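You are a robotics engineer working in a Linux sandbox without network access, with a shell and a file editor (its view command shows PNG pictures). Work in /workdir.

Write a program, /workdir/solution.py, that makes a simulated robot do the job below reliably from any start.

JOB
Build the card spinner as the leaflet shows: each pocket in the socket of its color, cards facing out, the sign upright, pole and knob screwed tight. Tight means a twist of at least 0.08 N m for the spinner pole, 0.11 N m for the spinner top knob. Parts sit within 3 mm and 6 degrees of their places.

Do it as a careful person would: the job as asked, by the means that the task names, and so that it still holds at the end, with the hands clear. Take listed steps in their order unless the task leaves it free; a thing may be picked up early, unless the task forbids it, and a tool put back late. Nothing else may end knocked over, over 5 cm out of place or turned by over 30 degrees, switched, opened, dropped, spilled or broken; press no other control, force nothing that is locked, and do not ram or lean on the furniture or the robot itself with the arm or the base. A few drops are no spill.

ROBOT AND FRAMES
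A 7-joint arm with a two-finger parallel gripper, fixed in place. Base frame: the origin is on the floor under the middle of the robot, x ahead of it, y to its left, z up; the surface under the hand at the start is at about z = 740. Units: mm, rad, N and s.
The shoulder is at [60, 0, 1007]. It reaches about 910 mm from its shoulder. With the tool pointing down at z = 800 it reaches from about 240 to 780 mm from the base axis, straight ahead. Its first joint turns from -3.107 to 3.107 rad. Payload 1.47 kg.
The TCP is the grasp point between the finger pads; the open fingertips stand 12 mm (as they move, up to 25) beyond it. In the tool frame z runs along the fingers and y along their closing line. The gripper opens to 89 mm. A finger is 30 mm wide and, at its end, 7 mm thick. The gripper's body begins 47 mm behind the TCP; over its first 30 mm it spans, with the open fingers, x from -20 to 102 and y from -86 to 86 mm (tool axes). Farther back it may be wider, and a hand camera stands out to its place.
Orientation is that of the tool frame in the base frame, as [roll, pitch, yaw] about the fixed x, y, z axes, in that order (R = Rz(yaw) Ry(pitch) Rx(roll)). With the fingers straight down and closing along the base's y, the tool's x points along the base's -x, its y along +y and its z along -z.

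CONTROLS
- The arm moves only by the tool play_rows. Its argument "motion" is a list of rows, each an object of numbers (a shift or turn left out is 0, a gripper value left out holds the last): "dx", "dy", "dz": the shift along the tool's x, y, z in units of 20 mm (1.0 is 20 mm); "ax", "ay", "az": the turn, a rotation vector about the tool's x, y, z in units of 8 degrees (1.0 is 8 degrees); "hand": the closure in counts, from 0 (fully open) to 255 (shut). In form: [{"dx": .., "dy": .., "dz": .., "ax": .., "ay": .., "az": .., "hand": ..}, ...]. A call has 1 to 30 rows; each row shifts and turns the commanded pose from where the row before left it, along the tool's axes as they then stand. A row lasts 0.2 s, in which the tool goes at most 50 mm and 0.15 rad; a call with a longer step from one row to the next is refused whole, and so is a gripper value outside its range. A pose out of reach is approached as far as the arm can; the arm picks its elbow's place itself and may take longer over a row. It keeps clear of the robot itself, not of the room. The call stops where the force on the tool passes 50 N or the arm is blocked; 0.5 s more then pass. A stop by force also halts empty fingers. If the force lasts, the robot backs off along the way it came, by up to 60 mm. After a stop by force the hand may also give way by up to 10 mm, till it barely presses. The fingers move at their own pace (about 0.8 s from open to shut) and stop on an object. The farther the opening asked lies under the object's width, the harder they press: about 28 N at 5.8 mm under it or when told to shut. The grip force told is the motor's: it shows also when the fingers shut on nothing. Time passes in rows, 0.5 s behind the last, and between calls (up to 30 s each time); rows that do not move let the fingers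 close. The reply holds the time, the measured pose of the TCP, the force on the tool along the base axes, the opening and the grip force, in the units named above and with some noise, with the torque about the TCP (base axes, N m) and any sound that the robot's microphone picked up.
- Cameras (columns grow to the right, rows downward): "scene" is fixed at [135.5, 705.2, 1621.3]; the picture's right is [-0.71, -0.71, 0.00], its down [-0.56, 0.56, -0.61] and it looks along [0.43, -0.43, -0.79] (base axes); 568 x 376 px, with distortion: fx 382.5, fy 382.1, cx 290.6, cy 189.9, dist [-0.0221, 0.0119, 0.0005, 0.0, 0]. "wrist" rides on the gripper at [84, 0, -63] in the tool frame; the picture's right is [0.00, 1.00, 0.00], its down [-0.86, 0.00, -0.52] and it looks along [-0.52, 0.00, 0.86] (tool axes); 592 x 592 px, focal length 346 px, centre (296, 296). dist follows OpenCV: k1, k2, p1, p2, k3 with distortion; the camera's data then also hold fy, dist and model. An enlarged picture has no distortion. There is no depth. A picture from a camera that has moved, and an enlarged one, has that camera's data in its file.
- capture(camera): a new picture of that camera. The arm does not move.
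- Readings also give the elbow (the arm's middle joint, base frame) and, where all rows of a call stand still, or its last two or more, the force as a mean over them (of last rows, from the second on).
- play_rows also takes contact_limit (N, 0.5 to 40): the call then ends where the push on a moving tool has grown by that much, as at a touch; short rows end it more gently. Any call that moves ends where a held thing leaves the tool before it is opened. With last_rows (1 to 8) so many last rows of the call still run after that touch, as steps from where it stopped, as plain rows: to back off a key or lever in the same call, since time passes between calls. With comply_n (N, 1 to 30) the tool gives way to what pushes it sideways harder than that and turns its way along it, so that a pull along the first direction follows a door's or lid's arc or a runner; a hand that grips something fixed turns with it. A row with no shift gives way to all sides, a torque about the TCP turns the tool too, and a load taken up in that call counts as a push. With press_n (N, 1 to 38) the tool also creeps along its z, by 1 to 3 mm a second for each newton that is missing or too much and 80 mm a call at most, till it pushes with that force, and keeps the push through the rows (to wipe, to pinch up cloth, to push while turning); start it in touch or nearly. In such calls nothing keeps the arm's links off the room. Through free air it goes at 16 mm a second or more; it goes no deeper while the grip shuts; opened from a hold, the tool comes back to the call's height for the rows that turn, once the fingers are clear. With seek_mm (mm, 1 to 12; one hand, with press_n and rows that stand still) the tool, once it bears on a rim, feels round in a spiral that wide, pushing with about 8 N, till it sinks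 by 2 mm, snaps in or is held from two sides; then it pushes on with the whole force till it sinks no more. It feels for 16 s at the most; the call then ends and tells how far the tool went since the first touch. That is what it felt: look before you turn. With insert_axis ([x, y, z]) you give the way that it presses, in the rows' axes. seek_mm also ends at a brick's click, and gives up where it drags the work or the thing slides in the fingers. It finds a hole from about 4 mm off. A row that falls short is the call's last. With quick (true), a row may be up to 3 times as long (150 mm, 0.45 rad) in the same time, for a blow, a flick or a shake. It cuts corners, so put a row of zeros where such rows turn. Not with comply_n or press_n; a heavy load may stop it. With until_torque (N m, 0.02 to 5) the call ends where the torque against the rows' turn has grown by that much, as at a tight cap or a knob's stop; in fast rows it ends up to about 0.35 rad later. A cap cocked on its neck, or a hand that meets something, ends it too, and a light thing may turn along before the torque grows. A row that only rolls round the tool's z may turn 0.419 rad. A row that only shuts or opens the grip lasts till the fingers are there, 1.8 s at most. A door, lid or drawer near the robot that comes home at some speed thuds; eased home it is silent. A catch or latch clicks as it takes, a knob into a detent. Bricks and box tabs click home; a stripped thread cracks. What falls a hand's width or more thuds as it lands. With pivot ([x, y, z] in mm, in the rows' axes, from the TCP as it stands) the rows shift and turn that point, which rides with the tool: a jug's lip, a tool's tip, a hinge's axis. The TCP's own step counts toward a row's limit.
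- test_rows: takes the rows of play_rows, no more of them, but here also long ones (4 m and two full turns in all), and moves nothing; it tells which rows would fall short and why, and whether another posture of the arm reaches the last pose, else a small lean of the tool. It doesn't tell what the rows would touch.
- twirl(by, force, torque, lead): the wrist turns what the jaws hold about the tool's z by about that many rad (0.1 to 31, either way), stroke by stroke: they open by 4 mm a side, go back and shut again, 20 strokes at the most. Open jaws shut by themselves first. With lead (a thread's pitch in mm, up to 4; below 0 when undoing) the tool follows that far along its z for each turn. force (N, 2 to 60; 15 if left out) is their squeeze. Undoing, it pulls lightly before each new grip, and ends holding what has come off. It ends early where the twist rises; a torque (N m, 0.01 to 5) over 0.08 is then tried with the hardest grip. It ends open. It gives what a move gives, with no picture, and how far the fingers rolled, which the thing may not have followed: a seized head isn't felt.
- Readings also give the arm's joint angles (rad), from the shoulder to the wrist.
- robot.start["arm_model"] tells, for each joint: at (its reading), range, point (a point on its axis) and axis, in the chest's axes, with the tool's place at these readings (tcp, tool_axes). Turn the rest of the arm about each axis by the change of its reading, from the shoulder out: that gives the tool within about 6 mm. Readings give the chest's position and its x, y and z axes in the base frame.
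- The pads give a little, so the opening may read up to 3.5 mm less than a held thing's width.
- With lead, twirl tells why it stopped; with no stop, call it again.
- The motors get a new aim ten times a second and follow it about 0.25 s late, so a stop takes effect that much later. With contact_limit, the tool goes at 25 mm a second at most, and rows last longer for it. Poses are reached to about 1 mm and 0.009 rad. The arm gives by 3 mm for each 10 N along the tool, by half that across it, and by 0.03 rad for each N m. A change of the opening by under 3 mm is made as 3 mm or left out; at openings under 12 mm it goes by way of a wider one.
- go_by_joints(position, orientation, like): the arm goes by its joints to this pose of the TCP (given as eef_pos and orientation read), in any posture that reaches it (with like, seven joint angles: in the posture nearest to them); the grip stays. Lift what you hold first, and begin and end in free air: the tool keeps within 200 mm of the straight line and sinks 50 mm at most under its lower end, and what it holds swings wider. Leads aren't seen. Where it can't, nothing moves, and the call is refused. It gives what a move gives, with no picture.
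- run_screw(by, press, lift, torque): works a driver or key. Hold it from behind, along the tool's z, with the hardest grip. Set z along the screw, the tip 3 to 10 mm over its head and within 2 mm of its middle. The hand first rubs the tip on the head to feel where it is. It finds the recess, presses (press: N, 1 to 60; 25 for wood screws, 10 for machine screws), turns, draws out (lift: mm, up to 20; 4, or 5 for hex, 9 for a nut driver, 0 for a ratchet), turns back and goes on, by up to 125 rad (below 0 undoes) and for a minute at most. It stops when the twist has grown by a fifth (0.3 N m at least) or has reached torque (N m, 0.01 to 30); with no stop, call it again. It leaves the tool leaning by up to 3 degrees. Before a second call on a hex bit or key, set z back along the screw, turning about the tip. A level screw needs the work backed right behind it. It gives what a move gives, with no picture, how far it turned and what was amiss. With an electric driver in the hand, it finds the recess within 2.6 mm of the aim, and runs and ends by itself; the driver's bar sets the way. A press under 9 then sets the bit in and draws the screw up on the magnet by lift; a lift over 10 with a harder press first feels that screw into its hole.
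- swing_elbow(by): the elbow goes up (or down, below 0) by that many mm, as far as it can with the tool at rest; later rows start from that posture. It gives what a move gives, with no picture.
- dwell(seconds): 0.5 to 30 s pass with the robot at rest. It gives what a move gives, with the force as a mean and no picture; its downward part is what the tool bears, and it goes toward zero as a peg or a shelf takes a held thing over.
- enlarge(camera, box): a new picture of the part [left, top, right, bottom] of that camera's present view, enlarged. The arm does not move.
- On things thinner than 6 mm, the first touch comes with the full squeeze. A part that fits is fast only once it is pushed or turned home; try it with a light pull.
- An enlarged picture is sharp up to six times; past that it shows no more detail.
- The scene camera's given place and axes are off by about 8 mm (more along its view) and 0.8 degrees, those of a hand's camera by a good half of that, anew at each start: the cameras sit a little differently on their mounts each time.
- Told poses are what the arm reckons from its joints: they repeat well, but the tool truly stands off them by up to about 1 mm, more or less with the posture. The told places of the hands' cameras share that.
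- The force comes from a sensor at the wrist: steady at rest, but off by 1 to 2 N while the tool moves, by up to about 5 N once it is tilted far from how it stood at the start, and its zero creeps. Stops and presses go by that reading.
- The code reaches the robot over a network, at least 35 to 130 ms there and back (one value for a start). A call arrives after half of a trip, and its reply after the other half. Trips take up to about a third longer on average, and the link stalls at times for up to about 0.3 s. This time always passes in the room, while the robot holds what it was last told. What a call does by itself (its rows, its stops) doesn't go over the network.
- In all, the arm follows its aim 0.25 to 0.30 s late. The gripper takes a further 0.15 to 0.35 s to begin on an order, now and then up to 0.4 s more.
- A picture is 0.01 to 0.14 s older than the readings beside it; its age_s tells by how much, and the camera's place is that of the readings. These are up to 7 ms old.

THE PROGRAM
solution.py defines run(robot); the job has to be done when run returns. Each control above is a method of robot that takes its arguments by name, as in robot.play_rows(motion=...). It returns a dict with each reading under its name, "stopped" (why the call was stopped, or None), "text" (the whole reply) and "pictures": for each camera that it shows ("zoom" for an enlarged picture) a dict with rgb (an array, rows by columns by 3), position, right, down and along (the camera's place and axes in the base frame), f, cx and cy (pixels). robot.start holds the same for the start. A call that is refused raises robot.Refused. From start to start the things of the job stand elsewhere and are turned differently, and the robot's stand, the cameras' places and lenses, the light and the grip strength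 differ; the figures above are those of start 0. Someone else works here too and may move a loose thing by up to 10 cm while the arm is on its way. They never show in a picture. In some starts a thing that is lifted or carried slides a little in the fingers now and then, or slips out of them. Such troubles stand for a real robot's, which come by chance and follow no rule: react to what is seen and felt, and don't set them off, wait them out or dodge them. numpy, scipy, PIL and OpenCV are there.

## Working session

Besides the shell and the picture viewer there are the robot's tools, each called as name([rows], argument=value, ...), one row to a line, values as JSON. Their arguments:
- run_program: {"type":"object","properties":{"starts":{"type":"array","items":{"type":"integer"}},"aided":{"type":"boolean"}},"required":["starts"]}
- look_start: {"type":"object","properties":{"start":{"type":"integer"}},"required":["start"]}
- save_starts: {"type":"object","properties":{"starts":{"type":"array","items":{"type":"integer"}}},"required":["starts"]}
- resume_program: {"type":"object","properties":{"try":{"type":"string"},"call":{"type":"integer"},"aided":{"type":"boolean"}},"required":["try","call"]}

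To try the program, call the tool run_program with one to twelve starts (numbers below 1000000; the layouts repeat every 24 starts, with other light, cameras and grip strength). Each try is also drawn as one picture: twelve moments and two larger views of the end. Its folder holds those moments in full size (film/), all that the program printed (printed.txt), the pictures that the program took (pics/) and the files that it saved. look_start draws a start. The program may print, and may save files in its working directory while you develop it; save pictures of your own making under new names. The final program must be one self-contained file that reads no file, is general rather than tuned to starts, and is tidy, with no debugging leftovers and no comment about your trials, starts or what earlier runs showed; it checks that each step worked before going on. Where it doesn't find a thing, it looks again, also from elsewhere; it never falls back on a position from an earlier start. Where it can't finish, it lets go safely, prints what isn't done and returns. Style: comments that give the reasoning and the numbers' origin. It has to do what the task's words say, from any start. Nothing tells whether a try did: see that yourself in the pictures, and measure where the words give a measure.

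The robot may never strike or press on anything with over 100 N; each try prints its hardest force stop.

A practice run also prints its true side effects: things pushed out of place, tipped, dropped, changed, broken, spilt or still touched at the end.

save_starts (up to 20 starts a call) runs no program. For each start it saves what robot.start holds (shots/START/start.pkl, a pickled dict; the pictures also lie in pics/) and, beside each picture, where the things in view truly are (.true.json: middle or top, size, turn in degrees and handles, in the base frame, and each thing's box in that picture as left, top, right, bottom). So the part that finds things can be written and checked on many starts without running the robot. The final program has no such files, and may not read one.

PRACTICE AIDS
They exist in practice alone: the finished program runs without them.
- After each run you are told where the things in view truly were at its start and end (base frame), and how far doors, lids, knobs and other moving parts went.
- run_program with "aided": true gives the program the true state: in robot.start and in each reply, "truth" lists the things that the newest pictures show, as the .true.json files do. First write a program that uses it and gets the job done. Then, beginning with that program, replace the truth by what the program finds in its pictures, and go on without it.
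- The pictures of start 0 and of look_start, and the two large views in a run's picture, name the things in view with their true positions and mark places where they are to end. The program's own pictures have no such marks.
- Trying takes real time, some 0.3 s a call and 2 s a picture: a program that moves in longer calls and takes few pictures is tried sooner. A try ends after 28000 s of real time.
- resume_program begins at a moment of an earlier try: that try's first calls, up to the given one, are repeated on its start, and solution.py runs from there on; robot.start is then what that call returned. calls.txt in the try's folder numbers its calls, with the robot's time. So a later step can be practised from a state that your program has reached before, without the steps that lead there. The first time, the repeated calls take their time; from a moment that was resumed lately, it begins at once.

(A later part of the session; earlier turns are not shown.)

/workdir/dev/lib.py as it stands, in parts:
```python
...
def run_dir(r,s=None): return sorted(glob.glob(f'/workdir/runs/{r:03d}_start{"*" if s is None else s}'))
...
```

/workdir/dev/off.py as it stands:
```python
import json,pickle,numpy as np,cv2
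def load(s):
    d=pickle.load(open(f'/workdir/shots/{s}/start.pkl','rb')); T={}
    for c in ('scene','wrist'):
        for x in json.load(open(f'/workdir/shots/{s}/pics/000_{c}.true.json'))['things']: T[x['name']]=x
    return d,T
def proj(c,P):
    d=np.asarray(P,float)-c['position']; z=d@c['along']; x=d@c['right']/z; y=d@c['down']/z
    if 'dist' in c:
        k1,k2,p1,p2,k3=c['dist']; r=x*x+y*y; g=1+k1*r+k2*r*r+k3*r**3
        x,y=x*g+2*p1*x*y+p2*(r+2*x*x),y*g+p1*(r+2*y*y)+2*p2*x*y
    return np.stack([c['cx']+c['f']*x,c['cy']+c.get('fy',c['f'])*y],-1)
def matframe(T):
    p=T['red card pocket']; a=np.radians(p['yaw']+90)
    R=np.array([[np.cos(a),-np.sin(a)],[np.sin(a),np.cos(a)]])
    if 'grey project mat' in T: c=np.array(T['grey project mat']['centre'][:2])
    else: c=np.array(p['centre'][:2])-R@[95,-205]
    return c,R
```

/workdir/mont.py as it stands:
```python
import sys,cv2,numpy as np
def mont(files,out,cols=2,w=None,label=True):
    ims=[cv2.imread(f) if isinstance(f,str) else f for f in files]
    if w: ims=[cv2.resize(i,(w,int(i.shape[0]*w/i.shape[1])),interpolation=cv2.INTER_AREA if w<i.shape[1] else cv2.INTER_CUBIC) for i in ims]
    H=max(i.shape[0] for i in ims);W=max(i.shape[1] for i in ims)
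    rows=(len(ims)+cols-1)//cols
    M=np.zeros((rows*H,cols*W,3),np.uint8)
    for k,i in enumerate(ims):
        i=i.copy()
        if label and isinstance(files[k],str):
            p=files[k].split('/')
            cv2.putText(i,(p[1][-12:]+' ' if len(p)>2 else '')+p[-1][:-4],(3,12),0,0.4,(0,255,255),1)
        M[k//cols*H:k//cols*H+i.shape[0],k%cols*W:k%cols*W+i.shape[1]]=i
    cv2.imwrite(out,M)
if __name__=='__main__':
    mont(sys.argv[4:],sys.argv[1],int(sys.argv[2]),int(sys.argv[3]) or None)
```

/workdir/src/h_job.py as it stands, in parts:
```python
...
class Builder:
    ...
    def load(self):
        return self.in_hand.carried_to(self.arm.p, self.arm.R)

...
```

```bash
cd /workdir && grep -n "==" runs/014_start93/out.txt; awk '/== top knob/{f=1} f' runs/014_start93/out.txt | head -60 | cut -c1-260; awk '/== foot/{f=1} /== bearing/{f=0} f' runs/014_start93/out.txt | cut -c1-220
```

```text
14:== foot #29 t39 cpu 16
22:== foot #54 t86 cpu 20
32:== bearing ring #93 t137 cpu 25
47:== turntable #128 t177 cpu 29
60:== brass collar #164 t221 cpu 36
75:== pole #201 t264 cpu 41
96:== yellow pocket #243 t396 cpu 45
111:== green pocket #277 t439 cpu 47
126:== blue pocket #310 t486 cpu 49
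141:== red pocket #345 t528 cpu 51
154:== sign plate #381 t568 cpu 53
169:== sign drum #416 t612 cpu 58
184:== top knob #447 t656 cpu 67
302:== top knob #524 t790 cpu 75
310:== top knob #577 t875 cpu 91
337:== top knob #618 t940 cpu 102
345:== top knob #666 t1015 cpu 115
352:== top knob #705 t1072 cpu 127
== top knob #447 t656 cpu 67
  search top knob 2 views ['1.01'] err [0.6 1.1 0. ] tilt 90/90 #455 t664
  refine top knob True 1.27 err [ 0.4  0.9 -0. ] tilt 90/90 #459 t670
  refine top knob True 1.06 err [ 0.2  0.8 -0. ] tilt 90/90 #462 t673
  lower left -0.1 drift [0.  0.1] F [-0.5  0.3  0.5]  #467 t679
  took top knob o 27.1 held [-22.23  -0.56  29.43] err [-0.5  1.7 -0.1] tilt 90/90 lean -25 q [-0.18  0.59 -0.11  1.91 -0.64  0.39 -1.82] #473 t684
  hold 0.66 (was 0.65) shift [0.  0.2 0. ] turn 0.1 err [-0.6 -2.1  3.6] tilt 0/1 #477 t690
  spinner True 1.07 moved [-0.7 -0.2] err [0.4 0.6] yaw 57.0/57.0 #477 t690
  aim [ 0.4 -0.4] rel err [1.4 2.3]
  hold 0.78 (was 0.74) shift [-0.   0.1  0. ] turn 0.0 err [-0.8 -1.9  3.6] tilt 0/0 #480 t692
  spinner True 1.07 moved [-0.4  0.3] err [0.4 0.5] yaw 57.0/57.0 #480 t692
  aim [ 0.2 -0.4] rel err [1.4 2. ]
  lower left 4.2 drift [-0.3 -1.2] F [-2.4 -1.4  2. ] touch #482 t695
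  hold 0.83 (was 0.84) shift [0.  0.1 0. ] turn 0.0 err [-0.1 -1.9  4.3] tilt 0/0 #484 t696
  lower left 4.2 drift [0.2 0. ] F [-2.2 -2.   1.7] touch #485 t697
  hold 0.81 (was 0.82) shift [0. 0. 0.] turn 0.0 err [-0.9 -1.8  4.2] tilt 0/0 #487 t698
      #488 play_rows [679.5, 139.3, 964.8] F [-10.7, -3.9, 10.5] o 26.9 ['the tool went since the first touch: [0.0, -0.1, 0.2]']
  lower left 4.2 drift [-0.9 -0.1] F [-6.1 -2.   1.7] touch #489 t717
  hold 0.79 (was 0.82) shift [-0.  -0.1 -0. ] turn 0.0 err [-1.3 -2.1  3.4] tilt 0/0 #491 t718
      #492 play_rows [677.1, 138.6, 964.3] F [4.2, 1.7, -0.6] o 27.1 ['the tool went since the first touch: [-2.3, -0.5, -0.4]', 'stopped in row 3: it sank and bears again, or is held from two sides; the commanded pose is now the measured one']
  lower left 4.0 drift [0.  0.1] F [2.1 1.  0.5] touch #493 t724
  hold 0.76 (was 0.76) shift [0.  0.1 0. ] turn 0.0 err [-0.5 -1.5  4. ] tilt 1/0 #495 t725
      TRUTH moved spinner foot [680.0, 158.0, 783.0] -> [680.0, 157.0, 813.0] yaw -91.0 tilt 0
      TRUTH moved bearing ring [679.0, 158.0, 772.0] -> [680.0, 156.0, 802.0] yaw -169.0 tilt 0
      TRUTH moved spinner turntable [680.0, 158.0, 786.0] -> [680.0, 156.0, 816.0] yaw 57.0 tilt 0
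      TRUTH moved brass collar [680.0, 158.0, 801.0] -> [680.0, 157.0, 831.0] yaw -29.0 tilt 0
      TRUTH moved red card pocket [726.0, 129.0, 824.0] -> [726.0, 127.0, 854.0] yaw 57.0 tilt 0
      TRUTH moved yellow card pocket [709.0, 204.0, 824.0] -> [709.0, 202.0, 854.0] yaw 147.0 tilt 0
      TRUTH moved green card pocket [634.0, 187.0, 824.0] -> [634.0, 186.0, 854.0] yaw -123.0 tilt 0
      TRUTH moved blue card pocket [650.0, 112.0, 824.0] -> [650.0, 111.0, 854.0] yaw -33.0 tilt 0
      TRUTH moved sign plate [679.0, 158.0, 882.0] -> [679.0, 157.0, 912.0] yaw 49.0 tilt 0
      TRUTH moved sign drum [679.0, 158.0, 904.0] -> [679.0, 157.0, 934.0] yaw -113.0 tilt 0
      TRUTH moved spinner pole [680.0, 158.0, 869.0] -> [679.0, 157.0, 899.0] yaw -86.0 tilt 0
      TRUTH moved spinner foot [680.0, 157.0, 813.0] -> [678.0, 157.0, 835.0] yaw -86.0 tilt 1
      TRUTH moved bearing ring [680.0, 156.0, 802.0] -> [677.0, 156.0, 824.0] yaw -163.0 tilt 1
      TRUTH moved spinner turntable [680.0, 156.0, 816.0] -> [678.0, 157.0, 839.0] yaw 63.0 tilt 1
      TRUTH moved brass collar [680.0, 157.0, 831.0] -> [678.0, 157.0, 853.0] yaw -23.0 tilt 1
      TRUTH moved red card pocket [726.0, 127.0, 854.0] -> [727.0, 132.0, 876.0] yaw 63.0 tilt 1
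      TRUTH moved yellow card pocket [709.0, 202.0, 854.0] -> [703.0, 206.0, 875.0] yaw 153.0 tilt 1
      TRUTH moved green card pocket [634.0, 186.0, 854.0] -> [630.0, 182.0, 876.0] yaw -117.0 tilt 1
      TRUTH moved blue card pocket [650.0, 111.0, 854.0] -> [653.0, 109.0, 877.0] yaw -27.0 tilt 1
      TRUTH moved sign plate [679.0, 157.0, 912.0] -> [678.0, 158.0, 935.0] yaw 54.0 tilt 1
      TRUTH moved sign drum [679.0, 157.0, 934.0] -> [678.0, 158.0, 956.0] yaw -108.0 tilt 1
      TRUTH moved spinner pole [679.0, 157.0, 899.0] -> [678.0, 158.0, 921.0] yaw -81.0 tilt 1
  hold 0.76 (was 0.77) shift [-0.1 -0.1 -0. ] turn 0.1 err [-0.6 -2.   5.1] tilt 1/1 #499 t730
  spinner True 0.91 moved [-0.  -4.3] err [ 0.6 -2.2] yaw 63.0/63.0 #499 t730
  aim [-0.1 -0.1] rel err [ 1.1 -2.4]
      TRUTH moved spinner foot [679.0, 156.0, 836.0] -> [679.0, 151.0, 814.0] yaw -86.0 tilt 1
      TRUTH moved bearing ring [678.0, 156.0, 825.0] -> [679.0, 150.0, 803.0] yaw -164.0 tilt 1
      TRUTH moved spinner turntable [679.0, 156.0, 839.0] -> [679.0, 150.0, 817.0] yaw 63.0 tilt 1
      TRUTH moved brass collar [679.0, 157.0, 854.0] -> [679.0, 151.0, 831.0] yaw -23.0 tilt 1
      TRUTH moved red card pocket [728.0, 132.0, 877.0] -> [728.0, 126.0, 855.0] yaw 63.0 tilt 1
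      TRUTH moved yellow card pocket [704.0, 205.0, 876.0] -> [704.0, 200.0, 854.0] yaw 153.0 tilt 1
      TRUTH moved green card pocket [631.0, 181.0, 877.0] -> [631.0, 176.0, 854.0] yaw -117.0 tilt 1
      TRUTH moved blue card pocket [654.0, 108.0, 878.0] -> [654.0, 103.0, 856.0] yaw -27.0 tilt 1
      TRUTH moved sign plate [679.0, 158.0, 935.0] -> [679.0, 153.0, 913.0] yaw 54.0 tilt 1
      TRUTH moved sign drum [679.0, 158.0, 957.0] -> [679.0, 153.0, 935.0] yaw -108.0 tilt 1
      TRUTH moved spinner pole [679.0, 158.0, 922.0] -> [680.0, 152.0, 899.0] yaw -81.0 tilt 1
  hold 0.78 (was 0.78) shift [ 0.  0. -0.] turn 0.0 err [-1.  -1.6  5.3] tilt 1/1 #502 t733
  spinner True 0.80 moved [0.2 0.3] err [1.7 2.9] yaw 63.0/63.0 #502 t733
== foot #29 t39 cpu 16
  refine foot True 1.34 err [0.6 1.1 0. ] tilt 0/0 #33 t60
  refine foot True 1.35 err [ 0.3  1.2 -0.1] tilt 0/0 #36 t64
  lower left -1.2 drift [ 0.  -0.2] F [-0.4 -0.4 -0.1]  #39 t70
  took foot o 12.0 held [-3.64 -0.57 51.98] err [-0.   1.8 -0. ] tilt 1/0 lean 5 q [ 0.24  0.97 -0.01  1.07  0.01  1.01 -0.01] #45 t75
  lower left 7.9 drift [-0.4  0. ] F [ 1.9 -1.7  0.2] touch #48 t80
  refine foot False 0.64 err [-15.1  -2.6  -0.3] tilt 0/0 #53 t85
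foot: it isn't where it was put
== foot #54 t86 cpu 20
  search foot 3 views ['1.20', '0.34', '0.24'] err [0.8 0.5 0.1] tilt 0/0 #64 t99
  search foot 2 views ['1.24'] err [0.4 0.  0. ] tilt 0/0 #72 t110
  find foot True #72 t110
  refine foot True 1.28 err [0.1 0.4 0. ] tilt 0/0 #76 t115
  refine foot True 1.28 err [ 0.1  0.3 -0. ] tilt 0/0 #79 t119
  lower left -0.1 drift [-0.5  0. ] F [ 0.1 -0.4  0.4]  #81 t125
  took foot o 11.5 held [-0.05 -0.49 51.84] err [-0.1  0.9  0. ] tilt 1/0 lean 0 q [ 0.23  0.82  0.02  1.33 -0.02  0.99 -0.52] #85 t128
  lower left 8.1 drift [-0.2  0. ] F [-1.4 -2.6  1.1] touch #88 t132
  refine foot True 1.30 err [ 0.4  0.5 -0.4] tilt 1/0 #93 t137
```

```bash
cd /workdir && cat dev/j1.py dev/lib.py dev/ed.py
```

```text
from lib import *
L=pickle.load(open(run_dir(int(sys.argv[1]),int(sys.argv[2]))[0]+'/log.pkl','rb'))
class R0: start=L[0][2]
A=Arm(R0)
for i in range(int(sys.argv[3]),int(sys.argv[4])):
    n,kw,e=L[i]
    if 'eef_pos' not in e: continue
    A.read(e); q,w,el=A.posture(A.p,A.R)
    print(i,n[:6],len(kw.get('motion',[])),A.p.round(),'yaw %.0f lean %.0f'%(np.degrees(heading(A.R[:,1]))+90,np.degrees(np.arctan2(A.R[2,0],-A.R[2,2]))),'q',A.joints,'model',q,'elb',np.round(e['elbow']),el.round()[2])
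    if len(sys.argv)>5 and e['stopped'] or 'reach' in e['text']: print('    ',[l for l in e['text'].split('\n') if 'reach' in l or 'stop' in l])
print([ (j['range']) for j in L[0][2]['arm_model']['joints']] if isinstance(L[0][2]['arm_model'],dict) and 'joints' in L[0][2]['arm_model'] else '')
import sys,glob,pickle,json
sys.path.insert(0,'/workdir'); sys.path.insert(0,'/workdir/dev')
from mont import mont
from off import load,matframe
for _f in sorted(glob.glob('/workdir/src/*.py')): exec(compile(open(_f).read(),_f,'exec'))
np.set_printoptions(precision=2,suppress=True,linewidth=170)
def rlog(r): return pickle.load(open(glob.glob(f'/workdir/runs/{r:03d}_*/log.pkl')[0],'rb'))
def rect(view,o,ex,ey,hx,hy,s=6,step=5):
    X,Y=np.meshgrid(np.arange(-hx,hx,1/s)+.5/s,np.arange(hy,-hy,-1/s)-.5/s)
    im=sample(view.rgb,view.project(np.array(o)+X[...,None]*ex+Y[...,None]*ey))[...,::-1].copy()
    for x in range(-hx//step*step,hx,step):
        u=int((x+hx)*s); cv2.line(im,(u,0),(u,8),(0,0,255)); 
        if x%(2*step)==0: cv2.putText(im,str(x),(u-8,20),0,.4,(0,0,255))
        for y in range(-hy//step*step,hy,step): cv2.circle(im,(u,int((hy-y)*s)),1,(255,0,255),-1)
    for y in range(-hy//step*step,hy,step):
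        if y%(2*step)==0: cv2.putText(im,str(y),(2,int((hy-y)*s)+4),0,.4,(0,0,255))
    return im
NAMES={'spinner foot':FOOT,'bearing ring':RING,'spinner turntable':TURNTABLE,'brass collar':COLLAR,'spinner pole':POLE,'sign plate':PLATE,'sign drum':DRUM,'spinner top knob':KNOB,'pole peg holder':HOLDER,**{p.colour+' card pocket':p for p in POCKETS}}
TRUE={p:n for n,p in NAMES.items()}
def true_thing(x,dz=0):
    sh=NAMES[x['name']].shape; R=about_z(np.radians(x['yaw']))
    if sh is KNOB.shape and x['tilt']>10: R=R@turn([0,-np.radians(x['tilt']),0])
    t=Thing(sh,[0,0,0],R); t=t.moved(np.array(x['centre'])-t.middle)
    if x['tilt']<3: t.p[2]=x['foot_top_z'][0]
    t.p[2]+=dz
    return t
def things_of(T): return {n:true_thing(x) for n,x in T.items() if n in NAMES}
MOUNTS=pickle.load(open('/workdir/dev/mounts.pkl','rb'))
def draw(view,things,others=(),s=1,im=None,hand=False,col=(0,255,0)):
    if im is None: im=cv2.resize(view.rgb[...,::-1],None,fx=s,fy=s,interpolation=cv2.INTER_CUBIC)
    for t in things:
        P,n,w=outline(t,view,[o for o in list(things)+list(others) if o is not t])
        for u in view.project(P)*s: cv2.circle(im,(int(u[0]),int(u[1])),0 if s<2 else 1,col,-1)
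    if hand:
        h=view.hand; view.hand=[]
        for t in h:
            P,n,w=outline(t,view,[o for o in h if o is not t])
            for u in view.project(P)*s: cv2.circle(im,(int(u[0]),int(u[1])),1,(0,255,255),-1)
        view.hand=h
    return im
def crop(view,t,others=(),size=300,things=None,margin=1.25):
    c=view.project(t.middle); r=view.f*t.shape.radius/view.depth(t.middle)*margin; s=size/(2*r)
    A=np.array([[s,0,size/2-c[0]*s+s/2-.5],[0,s,size/2-c[1]*s+s/2-.5]])
    im=cv2.warpAffine(view.rgb[...,::-1].copy(),A,(size,size),flags=cv2.INTER_CUBIC)
    for k,x in enumerate(things or [t]):
        P,n,w=outline(x,view,others)
        for u in (view.project(P)-c)*s+size/2: cv2.circle(im,(int(u[0]),int(u[1])),0 if size<400 else 1,[(0,255,0),(255,0,255),(0,255,255)][k%3],-1)
    return im
def put(im,txt,y=12): cv2.putText(im,txt,(2,y),0,.42,(0,0,0),3); cv2.putText(im,txt,(2,y),0,.42,(255,255,255),1); return im
def eview(e,mount,k='w'): return View(e[k],hand_at(e['p'],e['R'],e.get('o',89))[:2],mount)
def run_dir(r,s=None): return sorted(glob.glob(f'/workdir/runs/{r:03d}_start{"*" if s is None else s}'))
def load_run(d):
    """list of dicts: pic, p, R, o, T (truth so far), call"""
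    L=pickle.load(open(d+'/log.pkl','rb')); files=sorted(glob.glob(d+'/pics/*.png'),key=lambda f:int(f.split('/')[-1].split('_')[0])); files=[f for f in files if not f.split('/')[-1].startswith('000_')]
    out=[]; T={}; k=0
    for i,(name,kw,e) in enumerate(L):
        if 'eef_pos' in e: p=np.array(e['eef_pos']); R=Rotation.from_euler('xyz',e['orientation']).as_matrix(); o=e['opening']
        t=e.get('truth',[]); t=t['things'] if isinstance(t,dict) else t
        T={**T,**{x['name']:x for x in t}}
        for c,pic in (e.get('pictures') or {}).items():
            if 'rgb' not in pic:
                pic=dict(pic); pic['rgb']=cv2.imread(files[k])[...,::-1].copy(); k+=1
            out.append(dict(cam=c if c!='zoom' else 'zoom '+kw['camera'],w=pic,p=p,R=R,o=o,T=T,now={x['name'] for x in t},call=i))
    return out
def survey_views(d):
    E=[e for e in load_run(d) if e['cam']=='wrist']; vs=[eview(e,np.zeros(6)) for e in E[:8]]
    m,z,a,sh=calibrate(vs[1:]); [v.remount(m) for v in vs]
    return vs,z,a,E[7]['T']
BYNAME={p.name:p for p in [*STEPS,HOLDER]}
def replay(d):
    """list of entries for captures: view, bench, T, call, in_hand, part"""
    L=pickle.load(open(d+'/log.pkl','rb')); out=[]
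    for e in load_run(d):
        if e['cam']!='wrist': continue
        st=L[e['call']][2].get('state'); e['st']=st; out.append(e)
    return out
def bench_of(st):
    b=Bench(Thing(MAT,*st['mat'])); b.loose={BYNAME[n]:Thing(BYNAME[n].shape,*q) for n,q in st['loose'].items()}
    b.built=[BYNAME[n] for n in st['built']]; b.missing={BYNAME[n] for n in st['missing']}
    if st['spinner']: b.spinner=Thing(assembly(*b.built),*st['spinner'])
    return b
def view_at(e,st=None):
    st=st or e['st']; v=eview(e,st['mount'])
    if st['tint'] is not None:
        o=Builder.__new__(Builder); o.bench=bench_of(st); o.tint=st['tint']; o.judge_grey(v)
    return v
def load_at(e):
    st=e['st']; return Thing(BYNAME[st['part']].shape,*st['in_hand']).carried_to(e['p'],e['R']) if st['part'] else None
def sub(f,a,b,n=1):
    f='/workdir/src/'+f; s=open(f).read(); assert s.count(a)>=1,(f,a); open(f,'w').write(s.replace(a,b,n))
def between(f,a,b,new):
    f='/workdir/src/'+f; s=open(f).read(); i=s.index(a); j=s.index(b,i+1) if b else len(s); open(f,'w').write(s[:i]+new+s[j:])
```

```bash
cd /workdir && for s in 93 74 72 52; do echo "--- $s"; grep -E "thread|screw|twirl" runs/014_start$s/out.txt | cut -c1-330; done; awk '/== top knob/{f=1} f' runs/014_start93/out.txt | grep -v "TRUTH moved" | sed -n 25,50p | cut -c1-260; cd dev; python3 - <<'E'
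from lib import *
L=pickle.load(open(run_dir(14,93)[0]+'/log.pkl','rb'))
for i in range(492,512):
    n,kw,e=L[i]
    if 'eef_pos' in e: print(i,n,e['eef_pos'],e['contact_force'],e['opening'],e['stopped'])
E
```

```text
--- 93
  thread True left -0.8 [(892.3, [1.4, -0.2, 3.3]), (892.3, [3.6, 0.5, -2.5]), (892.3, [3.4, 0.5, -2.5])] #233 t306
      #237 twirl [679.4, 158.8, 889.8] F [-0.2, 0.1, -0.2] o 24.5 ['fingers rolled: 16.581', 'strokes: 6']
      #238 twirl [679.1, 159.1, 890.2] F [0.0, 0.1, -0.1] o 24.5 ['fingers rolled: 0.506', 'strokes: 2', 'stopped: the twist at the wrist rose to the torque asked for']
  screw True above 1.1 #238 t391
--- 74
  thread True left -0.9 [(892.2, [-1.1, 2.4, 2.3]), (892.2, [-1.3, 1.5, 0.4]), (892.2, [-0.1, 3.6, -0.5])] #161 t217
      #167 twirl [361.8, 348.6, 889.6] F [0.2, -0.1, 0.3] o 24.8 ['fingers rolled: 17.0', 'strokes: 8', 'stopped: it turns too hard, or the strokes slip, at about 0.18 N m']
      #168 twirl [361.9, 348.6, 889.5] F [0.0, -0.3, 0.2] o 24.8 ['fingers rolled: 3.316', 'strokes: 4', 'stopped: the twist at the wrist rose to the torque asked for']
  screw True above 0.6 #168 t328
  thread True left 1.5 [(963.1, [2.8, 7.2, 4.4]), (963.1, [2.2, 6.1, 1.6]), (963.1, [2.1, 6.2, 1.3])] #526 t764
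      #531 twirl [361.7, 348.9, 966.3] F [-0.3, 0.0, 1.2] o 41.6 ['fingers rolled: 15.708', 'strokes: 6']
      #532 twirl [361.8, 348.3, 962.9] F [0.1, -0.2, 1.1] o 41.6 ['fingers rolled: 15.708', 'strokes: 6']
      #533 twirl [361.0, 348.4, 962.5] F [-0.4, -0.3, 1.3] o 41.3 ['fingers rolled: 5.498', 'strokes: 4', 'stopped: the twist at the wrist rose to the torque asked for']
  screw True above 2.3 #533 t932
--- 72
  thread True left -0.7 [(893.3, [-2.8, -1.6, 3.5]), (893.3, [-0.7, -0.4, -1.6]), (893.3, [-0.4, -0.5, -0.4])] #157 t213
      #163 twirl [610.6, 296.4, 889.6] F [0.0, -0.2, 0.4] o 24.5 ['fingers rolled: 16.581', 'strokes: 6']
      #164 twirl [610.7, 296.7, 889.4] F [0.4, -0.2, 0.0] o 24.5 ['fingers rolled: 0.175', 'strokes: 2', 'stopped: the twist at the wrist rose to the torque asked for']
  screw True above 0.9 #164 t299
  thread True left 0.9 [(961.8, [-0.2, -2.9, 2.9]), (961.9, [0.9, -3.3, -3.7]), (962.0, [0.8, -3.2, -3.7])] #435 t632
      #439 twirl [611.7, 297.1, 964.4] F [0.1, -0.2, -0.5] o 41.1 ['fingers rolled: 18.85', 'strokes: 7']
      #440 twirl [612.1, 296.2, 961.4] F [0.3, -0.1, -0.5] o 41.1 ['fingers rolled: 15.533', 'strokes: 6']
      #441 twirl [612.5, 296.4, 961.7] F [0.5, -0.5, -0.4] o 40.5 ['fingers rolled: 1.99', 'strokes: 3', 'stopped: the twist at the wrist rose to the torque asked for']
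  screw True above 1.7 #441 t792
--- 52
  thread True left -1.0 [(891.2, [1.0, -1.0, 4.7]), (891.2, [4.6, 0.4, -1.7]), (891.2, [4.6, 0.5, -1.7])] #181 t234
      #187 twirl [632.3, 294.3, 889.0] F [0.5, -0.3, 0.5] o 24.4 ['fingers rolled: 16.581', 'strokes: 6']
      #188 twirl [632.1, 294.5, 888.7] F [0.4, 0.0, 0.5] o 24.4 ['fingers rolled: 0.192', 'strokes: 2', 'stopped: the twist at the wrist rose to the torque asked for']
  screw True above -0.5 #188 t319
  thread True left 0.9 [(961.8, [-2.0, 3.7, 0.8]), (961.8, [-4.2, 2.5, 0.1]), (961.8, [-3.8, 2.4, 0.0])] #531 t724
      #537 twirl [633.3, 295.6, 965.3] F [0.7, 0.3, 1.2] o 40.8 ['fingers rolled: 16.755', 'strokes: 6']
      #538 twirl [632.2, 294.4, 962.3] F [0.7, 0.6, 1.0] o 40.8 ['fingers rolled: 15.882', 'strokes: 6']
      #539 twirl [633.3, 294.6, 961.9] F [0.3, 0.4, 1.4] o 40.4 ['fingers rolled: 4.625', 'strokes: 4', 'stopped: the twist at the wrist rose to the torque asked for']
  screw True above 2.5 #539 t892
  aim [-0.1 -0.1] rel err [ 1.1 -2.4]
  hold 0.78 (was 0.78) shift [ 0.  0. -0.] turn 0.0 err [-1.  -1.6  5.3] tilt 1/1 #502 t733
  spinner True 0.80 moved [0.2 0.3] err [1.7 2.9] yaw 63.0/63.0 #502 t733
  aim [0.  0.1] rel err [1.7 2.6]
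  lower left 6.3 drift [ 0.  -1.5] F [  1.3  -2.1 -15. ] touch #507 t741
  hold 0.76 (was 0.75) shift [-0.1 -0.1 -0. ] turn 0.1 err [-0.6 -1.8  5.4] tilt 0/1 #509 t742
  lower left 5.7 drift [ 0.4 -1.4] F [  0.3  -2.2 -13.7] touch #510 t743
  hold 0.82 (was 0.80) shift [-0. -0. -0.] turn 0.0 err [-1.4 -2.3  4.8] tilt 0/0 #512 t744
      #513 play_rows [681.7, 133.9, 968.6] F [3.3, -0.2, -13.1] o 27.1 ['the tool went since the first touch: [0.8, -1.4, 2.0]']
  lower left 7.5 drift [ 0.6 -0.8] F [  2.7  -0.8 -11.8] touch #514 t763
  hold 0.70 (was 0.69) shift [-0.1  0.  -0. ] turn 0.1 err [-1.1 -1.3  5.9] tilt 1/1 #516 t764
      #517 play_rows [680.9, 136.3, 969.6] F [5.5, -3.4, -3.5] o 27.1 ['the tool went since the first touch: [-1.8, 2.9, 1.6]']
  lower left 8.4 drift [ 1.9 -1.6] F [ 3.7 -1.4 -7.3] touch #518 t782
  hold 0.63 (was 0.63) shift [-0.  0. -0.] turn 0.0 err [-1.5 -1.4  6.5] tilt 1/1 #520 t783
      #522 go_by_joints [570.4, 10.4, 955.0] F [-0.2, -2.2, -0.8] o 0.0 ['stopped: the held thing left the tool; the commanded pose is now the measured one']
top knob: it slipped out of the fingers
== top knob #524 t790 cpu 75
  search top knob 3 views ['0.77', '0.77'] err [-222.7  430.6 -192.1] tilt 73/0 #535 t803
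  search top knob 2 views ['0.69', '0.66'] err [-211.3  429.4 -188.5] tilt 0/0 #544 t817
  search top knob 1 views ['0.79'] err [-212.5 -403.2 -188.5] tilt 0/0 #550 t826
  search top knob 3 views ['0.67', '0.56'] err [ -92.1   50.6 -182.9] tilt 90/0 #563 t845
  search top knob 3 views ['0.83', '0.80'] err [ 228.8   17.3 -188.3] tilt 135/0 #576 t869
  find top knob False #576 t869
top knob: it isn't to be seen
== top knob #577 t875 cpu 91
  search top knob 3 views ['0.79', '0.77'] err [-222.5 -403.5 -192.1] tilt 73/0 #588 t888
492 play_rows [677.1, 138.6, 964.3] [4.2, 1.7, -0.6] 27.1 stopped in row 3: it sank and bears again, or is held from two sides; the commanded pose is now the measured one
493 play_rows [677.1, 138.7, 964.2] [2.1, 1.0, 0.5] 27.1 stopped in row 3: the force on the tool changed by as much as was asked; the commanded pose now lies on the row's line, as far along as the tool got
494 play_rows [677.0, 138.6, 964.2] [4.2, 2.1, -0.1] 27.1 None
496 play_rows [676.7, 137.4, 995.6] [0.5, 0.2, -20.1] 26.9 None
497 play_rows [678.9, 139.1, 1018.0] [-0.4, 0.4, -19.6] 26.9 None
498 play_rows [680.0, 139.4, 1018.6] [-0.4, 0.3, -20.0] 26.9 None
500 play_rows [680.1, 134.7, 996.3] [0.1, 0.0, -19.4] 26.9 None
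501 play_rows [679.5, 134.8, 995.8] [-0.3, -0.2, -20.2] 26.9 None
503 play_rows [679.5, 135.6, 973.7] [0.1, -0.1, -20.4] 26.9 None
504 play_rows [679.6, 136.5, 973.0] [0.1, 0.4, -19.9] 26.9 None
505 play_rows [680.3, 135.9, 972.7] [0.2, -0.3, -20.1] 26.9 None
506 play_rows [680.3, 136.6, 973.5] [-0.2, -0.2, -19.8] 26.9 None
507 play_rows [680.3, 135.1, 966.7] [1.3, -2.1, -15.0] 26.9 stopped in row 5: the force on the tool changed by as much as was asked; the commanded pose now lies on the row's line, as far along as the tool got
508 play_rows [680.8, 135.6, 966.9] [-0.2, -2.6, -13.6] 26.9 None
510 play_rows [681.2, 134.2, 966.2] [0.3, -2.2, -13.7] 27.1 stopped in row 3: the force on the tool changed by as much as was asked; the commanded pose now lies on the row's line, as far along as the tool got
511 play_rows [681.0, 135.1, 966.3] [0.3, -2.5, -13.3] 27.1 None
```

```bash
cd /workdir && cat src/d_view.py src/e_fit.py
```

```text
# ---------------------------------------------------------------- pictures and the camera's mount

MAT_TOP = 749.0   # the table is at 740 and the mat is 9 thick; the calibration refines it
GRID = 25.0       # pitch of the lines printed on the mat
FAINT_EDGE = 0.025  # change of brightness per pixel: above grain and soft shadows, below a part's outline

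# Ranges of hue (degrees), depth of colour and lightness, all from logarithms relative to the mat.
# Besides these, "odd" is any grey that stands out from the grey around it.
ANY = (-9, 360)
COLOURS = {
    "pink": ((0, 20), (0.25, 0.8), ANY), "red": ((18, 38), (0.45, 9), ANY),
    "orange": ((42, 63), (0.6, 9), ANY), "brown": ((40, 57), (0.15, 0.62), (-9, -0.25)),
    "wood": ((57, 76), (0.28, 0.75), ANY), "brass": ((63, 84), (0.4, 9), ANY),
    "yellow": ((71, 90), (0.55, 9), ANY), "green": ((120, 168), (0.25, 9), ANY),
    "blue": ((222, 258), (0.25, 9), ANY), "black": (ANY, (0, 0.16), (-9, -0.4)),
    "white": (ANY, (0, 0.18), (0.03, 9)), "card": (ANY, (0, 0.28), ANY)}


class View:
    """One picture with its camera; the columns of axes are right, down and along."""

    def __init__(self, picture, hand, mount=np.zeros(6)):
        u, _, vt = np.linalg.svd(np.array([picture[k] for k in ("right", "down", "along")]).T)
        self.told = np.array(picture["position"], float), u @ vt
        self.rgb = np.ascontiguousarray(picture["rgb"])
        self.f, self.middle = picture["f"], np.array([picture["cx"], picture["cy"]])
        self.size = np.array(self.rgb.shape[1::-1])
        # Logarithms make an edge's contrast the same in light and in shade.
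        self.log = np.log(self.rgb.astype(np.float32) + 14)
        self.hand, self.grey, self.paints = hand, np.zeros(3), {}
        self.remount(mount)

    def remount(self, mount):
        """mount: the camera's true offset (3) and turn (3) from its told place, in its own axes."""
        self.eye = self.told[0] + self.told[1] @ mount[:3]
        self.axes = self.told[1] @ turn(mount[3:6])

    def depth(self, points):
        return (points - self.eye) @ self.axes[:, 2]

    def project(self, points):
        local = (points - self.eye) @ self.axes
        return self.middle + self.f * local[..., :2] / np.maximum(local[..., 2:], 1.0)

    def shows(self, points, border=3):
        uv = self.project(points)
        return ((uv > border) & (uv < self.size - border)).all(-1) & (self.depth(points) > 20)

    def sees(self, points, things=()):
        """Which points are in the picture and hidden neither by the hand nor by the things."""
        seen = self.shows(points)
        for thing in (*self.hand, *things):
            if seen.any():
                seen[seen] = ~thing.shape.hides(thing.to_local(points[seen]), thing.to_local(self.eye))
        return seen

    def clear_of(self, things):
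        """A map that is 1 where neither the things nor the hand are in the picture."""
        clear = np.ones(self.rgb.shape[:2], np.uint8)
        for thing in (*things, *self.hand):
            for corners in (thing.to_world(corners) for corners, _ in thing.shape.pieces):
                corners = corners[self.depth(corners) > 5]
                if len(corners) > 2:
                    uv = np.clip(self.project(corners), -5000, 5000).astype(np.int32)
                    cv2.fillConvexPoly(clear, cv2.convexHull(uv), 0)
        return cv2.erode(clear, np.ones((5, 5))).astype(np.float32)

    def slopes(self):
        """The colour gradient's energy in double-angle form (2), and its whole plus that of a faint edge."""
        rgb = cv2.GaussianBlur(self.rgb.astype(np.float32), (0, 0), 0.8)
        x, y = (cv2.Sobel(rgb, -1, *order, scale=1 / 8) for order in ((1, 0), (0, 1)))
        xx, yy, xy = (x * x).mean(2), (y * y).mean(2), (x * y).mean(2)
        faint = FAINT_EDGE * (cv2.GaussianBlur(rgb.mean(2), (0, 0), 3) + 14)
        return np.dstack([xx - yy, 2 * xy, xx + yy + faint ** 2])

    def paint(self, colour):
        """A map that is 1 where the picture has that colour, judged against the mat's grey."""
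        if colour not in self.paints:
            red, green, blue = cv2.split(cv2.GaussianBlur(self.log, (0, 0), 0.7) - np.float32(self.grey))
            depth, hue = cv2.cartToPolar(red - green, (red + green) / 2 - blue, angleInDegrees=True)
            light = (red + green + blue) / 3
            if colour == "odd":
                level = np.clip(128 + 100 * light, 0, 255).astype(np.uint8)
                mask = (depth < 0.25) & (cv2.absdiff(level, cv2.medianBlur(level, 51)) > 10)
            else:
                mask = np.all([(low <= value) & (value <= high)
                               for value, (low, high) in zip((hue, depth, light), COLOURS[colour])], 0)
            self.paints[colour] = mask.astype(np.float32)
        return self.paints[colour]

    def on_plane(self, uv, z):
        """Where the rays of pixels meet the level z."""
        flat = (np.asarray(uv, float) - self.middle) / self.f
        rays = flat @ self.axes[:, :2].T + self.axes[:, 2]
        return self.eye + rays * ((z - self.eye[2]) / np.minimum(rays[..., 2:], -0.05))


def sample(image, uv):
    """Bilinear values at pixel coordinates, in which the first pixel's middle is (0.5, 0.5)."""
    grid = (uv.reshape(-1, uv.shape[-2], 2) - 0.5).astype(np.float32)
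    values = cv2.remap(image, grid, None, cv2.INTER_LINEAR, borderMode=cv2.BORDER_REPLICATE)
    return values.reshape(uv.shape[:-1] + image.shape[2:])


def grid_lines(view, farthest):
    """Sub-pixel points on thin, faint, bright lines, with each line's heading on the mat."""
    grey = view.log.mean(2)
    x, y, xx, xy, yy = (ndimage.gaussian_filter(grey, 1.2, order=o)
                        for o in ((0, 1), (1, 0), (0, 2), (1, 1), (2, 0)))
    across = 0.5 * np.arctan2(-2 * xy, yy - xx)
    nx, ny = np.cos(across), np.sin(across)
    crest = xx * nx * nx + 2 * xy * nx * ny + yy * ny * ny
    shift = -(x * nx + y * ny) / np.minimum(crest, -1e-6)
    contrast = ndimage.maximum_filter(grey, 9) - ndimage.minimum_filter(grey, 9)
    good = ((crest < -0.0035) & (abs(xx + yy - crest) < -0.3 * crest) & (contrast < 0.33)
            & (abs(shift * nx) <= 0.5) & (abs(shift * ny) <= 0.5))
    # Grain makes short crests only; a line's crest goes on for many pixels.
    labels, _ = ndimage.label(good, np.ones((3, 3)))
    good &= np.bincount(labels.ravel())[labels] >= 7
    normal = np.stack([nx[good], ny[good]], 1)
    uv = np.argwhere(good)[:, ::-1] + 0.5 + normal * shift[good][:, None]
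    at = view.on_plane(uv, MAT_TOP)
    along = view.on_plane(uv + normal[:, ::-1] * [1, -1], MAT_TOP) - at
    near = np.linalg.norm(at - view.eye, axis=1) < farthest
    return uv[near], heading(along[near].T)


def grid_heading(headings):
    """The grid's heading, up to quarter turns."""
    angle = np.angle(np.exp(4j * headings).sum()) / 4
    for _ in range(3):
        off = wrap(4 * (headings - angle)) / 4
        angle += np.median(off[abs(off) < 0.15])
    return angle


def calibrate(views):
    """Finds the mount for which the mat's grid falls on itself in views of different yaw and lean.

    Returns the mount, the mat's height, the grid's heading and the share of line points that agree.
    """
    lines = [grid_lines(view, 420) for view in views]
    angle = grid_heading(np.concatenate([headings for _, headings in lines]))
    points, families = [], []
    for uv, headings in lines:
        keep = np.flatnonzero(abs(wrap(4 * (headings - angle))) < 0.5)
        keep = keep[::max(1, len(keep) // 600)]
        points.append(uv[keep])
        families.append((abs(np.cos(headings[keep] - angle)) > 0.7).astype(int))
    family = np.concatenate(families)

    def crosswise(mount, z, grid_angle):
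        """Each point's coordinate across its line."""
        for view in views:
            view.remount(mount)
        at = np.concatenate([view.on_plane(uv, z) for view, uv in zip(views, points)]) - views[0].told[0]
        return (at * about_z(grid_angle).T[family]).sum(1)

    def phases(c):
        wave = np.exp(2j * np.pi * c / GRID)
        return np.array([wave[family == k].sum() for k in (0, 1)])

    def misfit(x):
        return (crosswise(x[:6], x[6], x[7]) - x[8:][family] + GRID / 2) % GRID - GRID / 2

    # The grid repeats, so the offset is first searched over all that a mount may be off by.
    zero = crosswise(np.zeros(6), MAT_TOP, angle)
    slopes = np.array([crosswise(step, MAT_TOP, angle) - zero for step in np.eye(6)[:3]])
    offsets = np.array(list(itertools.product(range(-15, 16, 3), range(-15, 16, 3), range(-33, 34, 3))))
    best = max(offsets, key=lambda offset: abs(phases(zero + offset @ slopes)).sum())
    x = np.r_[best, 0, 0, 0, MAT_TOP, angle, np.angle(phases(zero + best @ slopes)) * GRID / (2 * np.pi)]
    for scale in (3.0, 1.0, 0.4):
        x = least_squares(misfit, x, loss="cauchy", f_scale=scale, x_scale="jac").x
    share = np.mean(abs(misfit(x)) < 0.8)
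    return x[:6], x[6], x[7], share



# ---------------------------------------------------------------- fitting shapes to pictures

def outline(thing, view, others):
    """The thing's edges that the view shows: points, their normals in the picture, and weights."""
    shape = thing.shape
    rays = thing.to_local(view.eye) - shape.edge
    left, right = (shape.left * rays).sum(1) > 0, (shape.right * rays).sum(1) > 0
    index = np.flatnonzero((left != right) | (left & shape.drawn))
    index = index[view.sees(thing.to_world(shape.edge[index]), [thing, *others])]
    points = thing.to_world(shape.edge[index])
    along = view.project(points + shape.edge_along[index] @ thing.R.T) - view.project(points)
    # An edge between two faces of one piece shows by shading alone, so it counts less.
    weights = np.linalg.norm(along, axis=1) * shape.edge_length[index] * np.where((left != right)[index], 1, 0.5)
    return points, unit(along[:, ::-1] * [1, -1]), weights


def across(slopes, normals):
    """The gradient's energy along the normals less that square to them."""
    return (slopes[..., 0] * (normals[..., 0] ** 2 - normals[..., 1] ** 2)
            + slopes[..., 1] * 2 * normals[..., 0] * normals[..., 1])


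def nearest_edges(view, points, normals, spread):
    """For each point, the offset (px) and the strength (0 to 1) of the best edge within its reach."""
    offsets = np.arange(-np.ceil(2 * spread) - 1, np.ceil(2 * spread) + 1.5)
    slopes = sample(view.slopes, view.project(points)[:, None] + offsets[:, None] * normals[:, None])
    energy = np.maximum(across(slopes, normals[:, None]), 0)
    before, here, after = (np.sqrt(energy[:, k:len(offsets) - 2 + k]) for k in range(3))
    peak = offsets[1:-1] + np.clip(0.5 * (after - before) / np.maximum(2 * here - before - after, 1e-6), -1, 1)
    strength = (energy / slopes[..., 2])[:, 1:-1] * ((here >= before) & (here > after))
    best = np.arange(len(points)), (strength * np.sqrt(here) * np.exp(-0.5 * (peak / spread) ** 2)).argmax(1)
    return peak[best], strength[best]


def fit(thing, views, others, slack, axes=np.eye(3), spreads=(3, 2.5, 2, 1.5, 1.2, 1, 1)):
    """Moves the thing till its edges lie on those of the views.

    slack: how far it may be off, as three shifts (mm) and three turns (rad) along the columns of axes.
    """
    start, state = thing, np.zeros(6)
    for k, spread in enumerate(spreads):
        if k % 3 == 0:
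            outlines = [outline(thing, view, others) for view in views]
            outlines = [(thing.to_local(points), *rest) for points, *rest in outlines]
        matrix, vector = np.eye(6), -state
        for view, (points, normals, weights) in zip(views, outlines):
            if len(points) < 5:
                continue
            points = thing.to_world(points)
            offsets, strengths = nearest_edges(view, points, normals, spread)
            slope = np.stack([((view.project(points + 0.1 * axis) - view.project(points)) * normals).sum(1) * 10
                              for axis in axes.T], 1)
            rows = np.c_[slope, np.cross((points - thing.middle) @ axes, slope)] * slack
            # Errors of neighbouring points are alike: about 10 px of edge make one reading.
            weights = weights / 10 * strengths / (1 + (offsets / spread) ** 2) ** 2
            matrix += (rows.T * weights) @ rows
            vector += (rows.T * weights) @ offsets
        state = state + np.linalg.solve(matrix, vector)
        thing = start.moved(axes @ (state * slack)[:3], turn(axes @ (state * slack)[3:]))
    return thing


def edge_support(thing, views, others):
    """(share of the thing's outline that the views bear out, that outline's length in px)."""
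    found, length = 0.0, 1e-6
    for view in views:
        points, normals, weights = outline(thing, view, others)
        if len(points):
            tolerance = np.hypot(1.0, 0.6 * view.f / view.depth(thing.middle))
            offsets, strengths = nearest_edges(view, points, normals, tolerance)
            found += weights @ (np.minimum(2 * strengths, 1) * np.exp(-0.5 * (offsets / tolerance) ** 4))
            length += weights.sum()
    return found / length, length


def painted_skin(thing, view, others, most=250):
    """Points of known colour on the faces that the view shows: points, colours, areas in px."""
    shape = thing.shape
    points, colours = thing.to_world(shape.skin[:most]), shape.skin_colours[:most]
    facing = ((shape.skin_normals[:most] @ thing.R.T) * unit(view.eye - points)).sum(1)
    keep = (facing > 0.2) & colours.astype(bool)
    keep[keep] = view.sees(points[keep], [thing, *others])
    return points[keep], colours[keep], facing[keep] * (view.f / view.depth(points[keep])) ** 2


def paint_support(thing, views, others, shifts=np.zeros((1, 3))):
    """For each shift, the share of the thing's skin that shows its colour (a half if none is known)."""
    found, area = np.full(len(shifts), 0.5e-6), 1e-6
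    for view in views:
        points, colours, areas = painted_skin(thing, view, others)
        for colour in set(colours):
            uv = view.project(points[colours == colour] + shifts[:, None])
            found += sample(view.paint(colour), uv) @ areas[colours == colour]
        area += areas.sum()
    return found / area


def best_shift(thing, views, others, shifts):
    """(rough score, thing) at the shift where edges and colours agree best."""
    found, length = np.zeros(len(shifts)), 30.0
    for view in views:
        points, normals, weights = outline(thing, view, others)
        if len(points):
            skip = len(points) // 120 + 1
            slopes = sample(view.slopes, view.project(points[::skip] + shifts[:, None]))
            found += (across(slopes, normals[::skip]) / slopes[..., 2]) @ weights[::skip] * skip
            length += weights.sum()
    scores = found / length + 0.7 * paint_support(thing, views, others, shifts)
    return scores.max(), thing.moved(shifts[scores.argmax()])


def lattice(first, second, reach, step):
    """Shifts within the plane of two directions."""
    ticks = np.arange(-(reach // step), reach // step + 1) * step
    return (ticks[:, None, None] * first + ticks[:, None] * second).reshape(-1, 3)
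```

```bash
cd /workdir && for s in 74 72 52; do echo "--- $s"; awk '/== top knob/{f=1} f' runs/014_start$s/out.txt | grep -v twirl | cut -c1-170; done
```

```text
--- 74
== top knob #485 t713 cpu 91
  search top knob 2 views ['1.11'] err [ 0.3 -0.8  0. ] tilt 90/90 #493 t723
  refine top knob True 1.25 err [ 0.1 -0.5 -0. ] tilt 90/90 #498 t732
  refine top knob True 1.16 err [ 0.2 -0.5 -0.1] tilt 90/90 #501 t734
  lower left -0.0 drift [0.5 0.7] F [0.6 0.7 1.1]  #506 t740
  took top knob o 28.0 held [-22.39   0.29  29.23] err [ 0.  -0.6 -0.1] tilt 90/90 lean -25 q [ 0.07  0.04 -0.01  2.68  1.2   0.36  1.13] #510 t744
  hold 1.01 (was 0.97) shift [-0.1  0.2 -0. ] turn 0.1 err [ 0.7 -1.   0.4] tilt 0/0 #515 t750
  spinner True 1.01 moved [-0.7 -0.3] err [-0.8 -0.6] yaw -175.8/-176.0 #515 t750
  aim [-0.3  0.3] rel err [-1.8  0.7]
  hold 1.00 (was 0.99) shift [-0.1  0.2 -0. ] turn 0.1 err [ 0.5 -1.   0.5] tilt 0/0 #518 t753
  spinner True 1.07 moved [ 0.2 -0.2] err [-0.9 -0.6] yaw 94.2/-176.0 #518 t753
  aim [-0.2  0.3] rel err [-1.6  0.7]
  lower left 1.9 drift [ 0.5 -0.3] F [ 1.  -0.7  0.8] touch #520 t758
  hold 0.99 (was 0.99) shift [-0.1  0.1 -0. ] turn 0.1 err [ 0.6 -0.9  1.2] tilt 0/0 #522 t759
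  lower left 1.2 drift [ 0.6 -0.1] F [ 0.1 -0.9  1.2] touch #523 t760
      #524 play_rows [364.6, 363.6, 963.1] F [2.8, 7.2, 4.4] o 27.5 ['out of reach, approached as far as the arm can: row 5 (row 5: the arm is stretched; short by 2.0 mm 
  thread True left 1.5 [(963.1, [2.8, 7.2, 4.4]), (963.1, [2.2, 6.1, 1.6]), (963.1, [2.1, 6.2, 1.3])] #526 t764
  screw True above 2.3 #533 t932
  spinner True 1.19 moved [ 0.5 -0.7] err [ 0.4 -1. ] yaw -175.6/-176.0 #538 t935
  seated True 0.85 len 233 off [-0.14  0.24 -0.  ]
  confirmed top knob err [ 0.4 -1.  -0.5] tilt 0/0 #538 t935
The spinner is built.
--- 72
== top knob #371 t555 cpu 52
  search top knob 1 views ['0.89'] err [ 0.4 -0.5  0.1] tilt 90/90 #375 t559
  refine top knob True 1.03 err [ 0.5 -0.8  0.1] tilt 90/90 #379 t565
  refine top knob True 0.97 err [ 0.5 -0.8  0. ] tilt 90/90 #382 t569
  lower left -0.4 drift [-0.5  0.2] F [ 0.4 -0.4 -0.4]  #387 t576
  took top knob o 28.1 held [22.49 -0.09 22.14] err [-0.1 -0.7 -0. ] tilt 90/90 lean -0 q [-0.18  0.49 -0.02  1.94  0.01  0.71  0.12] #391 t579
  put down False #391 t579
  hold 0.74 (was 0.71) shift [-0.1 -0.1 -0. ] turn 0.1 err [ 0.1 -0.3 -0. ] tilt 90/90 #396 t585
  lower left 9.8 drift [-0.5  0.3] F [ 0.  -0.4  0.3] touch #398 t589
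  put down True #401 t592
  refine top knob True 1.28 err [-0.  -0.9  0.1] tilt 90/90 #406 t599
  refine top knob True 1.19 err [ 0.1 -1.   0.1] tilt 90/90 #409 t602
  lower left 0.8 drift [0.2 0.6] F [ 0.2 -0.5 -0.4]  #414 t608
  took top knob o 27.5 held [-22.51   0.15  28.94] err [0.2 0.2 0. ] tilt 90/90 lean -25 q [ 0.07  0.52 -0.04  1.98 -0.72  0.59 -1.38] #420 t613
  hold 1.04 (was 0.98) shift [-0.1  0.2  0. ] turn 0.1 err [-0.2 -0.2  0.4] tilt 0/0 #424 t619
  spinner True 1.11 moved [-0.3  0.4] err [-0.2 -0.1] yaw 74.5/74.0 #424 t619
  aim [-0.3 -0.7] rel err [-0.3 -0.5]
  hold 1.05 (was 1.07) shift [ 0.  -0.1 -0. ] turn 0.1 err [ 0.2 -0.1  0.7] tilt 0/0 #427 t621
  spinner True 1.10 moved [0.5 0.5] err [-0.1 -0.3] yaw 74.4/74.0 #427 t621
  aim [ 0.3 -0.6] rel err [ 0.  -0.7]
  lower left 1.1 drift [ 0.2 -0.5] F [-1.7 -0.6  0.8] touch #432 t627
      #433 play_rows [596.3, 288.6, 961.8] F [-0.2, -2.9, 2.9] o 27.5 ['out of reach, approached as far as the arm can: row 12 (row 12: joint 5, 7 at its end (1 is at the
  thread True left 0.9 [(961.8, [-0.2, -2.9, 2.9]), (961.9, [0.9, -3.3, -3.7]), (962.0, [0.8, -3.2, -3.7])] #435 t632
  screw True above 1.7 #441 t792
  spinner True 1.16 moved [-0.   0.2] err [ 0.2 -0.7] yaw 74.3/74.0 #446 t796
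  seated True 1.03 len 247 off [-0.5  0.2 -0. ]
  confirmed top knob err [ 0.2 -0.7 -0.5] tilt 0/0 #446 t796
The spinner is built.
--- 52
== top knob #403 t560 cpu 56
  search top knob 1 views ['0.84', '0.34'] err [0.  0.5 1.7] tilt 135/134 #408 t566
  search top knob 3 views ['0.93', '0.75'] err [-1.8  0.2  1.7] tilt 135/134 #419 t577
  search top knob 1 views ['0.83', '0.42'] err [-0.1  0.6  1.7] tilt 135/134 #424 t587
  search top knob 2 views ['0.62'] err [-104.4  834.9    1.5] tilt 0/134 #437 t603
  search top knob 2 views ['0.89', '0.69'] err [-1.  -0.   1.6] tilt 135/134 #448 t618
  find top knob True #448 t618
  refine top knob True 0.87 err [-1.  -0.9  1.6] tilt 135/134 #453 t632
  refine top knob True 0.80 err [-0.5 -0.9  1.5] tilt 135/134 #456 t636
  lower left 0.3 drift [ 0.5 -0.2] F [-0.4  0.9  1.2]  #461 t644
  took top knob o 26.8 held [-8.88 -0.32 -0.7 ] err [ 0.1 -0.5  1.5] tilt 135/134 lean 20 q [-0.2   0.34  0.05  2.27 -0.72  0.55  1.9 ] #467 t649
  put down False #467 t649
  hold 0.70 (was 0.69) shift [-0.  -0.1 -0. ] turn 0.1 err [-0.6  0.7  1.6] tilt 90/89 #472 t655
  lower left 11.6 drift [0.2 0.7] F [-0.5  1.1  1.7] touch #474 t658
  put down True #477 t662
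  refine top knob True 1.13 err [-0.3 -0.8  0.1] tilt 90/90 #481 t668
  refine top knob True 1.14 err [-0.2 -0.6  0. ] tilt 90/90 #484 t671
  lower left -0.1 drift [0.3 0.2] F [0.4 0.5 1.2]  #486 t675
  took top knob o 27.2 held [-24.88  -0.36  22.89] err [ 0.5 -0.5 -0. ] tilt 90/90 lean 0 q [-0.06  0.56 -0.01  1.83  0.01  0.75  1.03] #490 t679
  put down False #490 t679
  hold 0.65 (was 0.65) shift [-0. -0. -0.] turn 0.1 err [0.9 0.1 0.7] tilt 90/90 #494 t682
  lower left 9.7 drift [0.  0.2] F [0.6 0.6 2.2] touch #496 t686
  put down True #499 t689
  refine top knob True 1.17 err [-0.1  0.   0. ] tilt 90/90 #503 t693
  refine top knob True 1.10 err [-0.1  0.2 -0. ] tilt 90/90 #506 t696
  lower left -0.0 drift [-0.5  0.2] F [0.8 0.3 1.8]  #511 t702
  took top knob o 26.8 held [-22.64  -0.    29.46] err [ 0.1 -0.1 -0.1] tilt 90/90 lean -25 q [-0.14  0.92 -0.    1.2   0.18  1.43  0.38] #515 t706
  hold 0.98 (was 0.96) shift [ 0.1  0.  -0. ] turn 0.0 err [0.4 0.2 1. ] tilt 0/0 #520 t712
  spinner True 1.14 moved [ 0.7 -0.2] err [ 0.9 -0.1] yaw 164.4/164.0 #520 t712
  aim [-0.3  0.2] rel err [ 0.2 -0.2]
  hold 1.00 (was 0.97) shift [ 0.1  0.1 -0. ] turn 0.0 err [ 0.4 -0.1  0.2] tilt 0/0 #523 t714
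  spinner True 1.19 moved [ 0.3 -0.1] err [ 1.  -0.1] yaw 164.4/164.0 #523 t714
  aim [-0.2  0.1] rel err [0.4 0.1]
  lower left 0.9 drift [-0.1 -0.3] F [-2.9  1.2  1.6] touch #528 t719
      #529 play_rows [626.4, 310.7, 961.8] F [-2.0, 3.7, 0.8] o 26.8 ['out of reach, approached as far as the arm can: row 3 (row 3: the arm is stretched; short by 0.0 mm
  thread True left 0.9 [(961.8, [-2.0, 3.7, 0.8]), (961.8, [-4.2, 2.5, 0.1]), (961.8, [-3.8, 2.4, 0.0])] #531 t724
  screw True above 2.5 #539 t892
  spinner True 1.16 moved [-0.4  0.1] err [0.4 0.1] yaw 164.1/164.0 #544 t896
  seated True 1.01 len 245 off [-0.66 -0.11  0.  ]
  confirmed top knob err [ 0.4  0.1 -0.5] tilt 0/0 #544 t896
The spinner is built.
```

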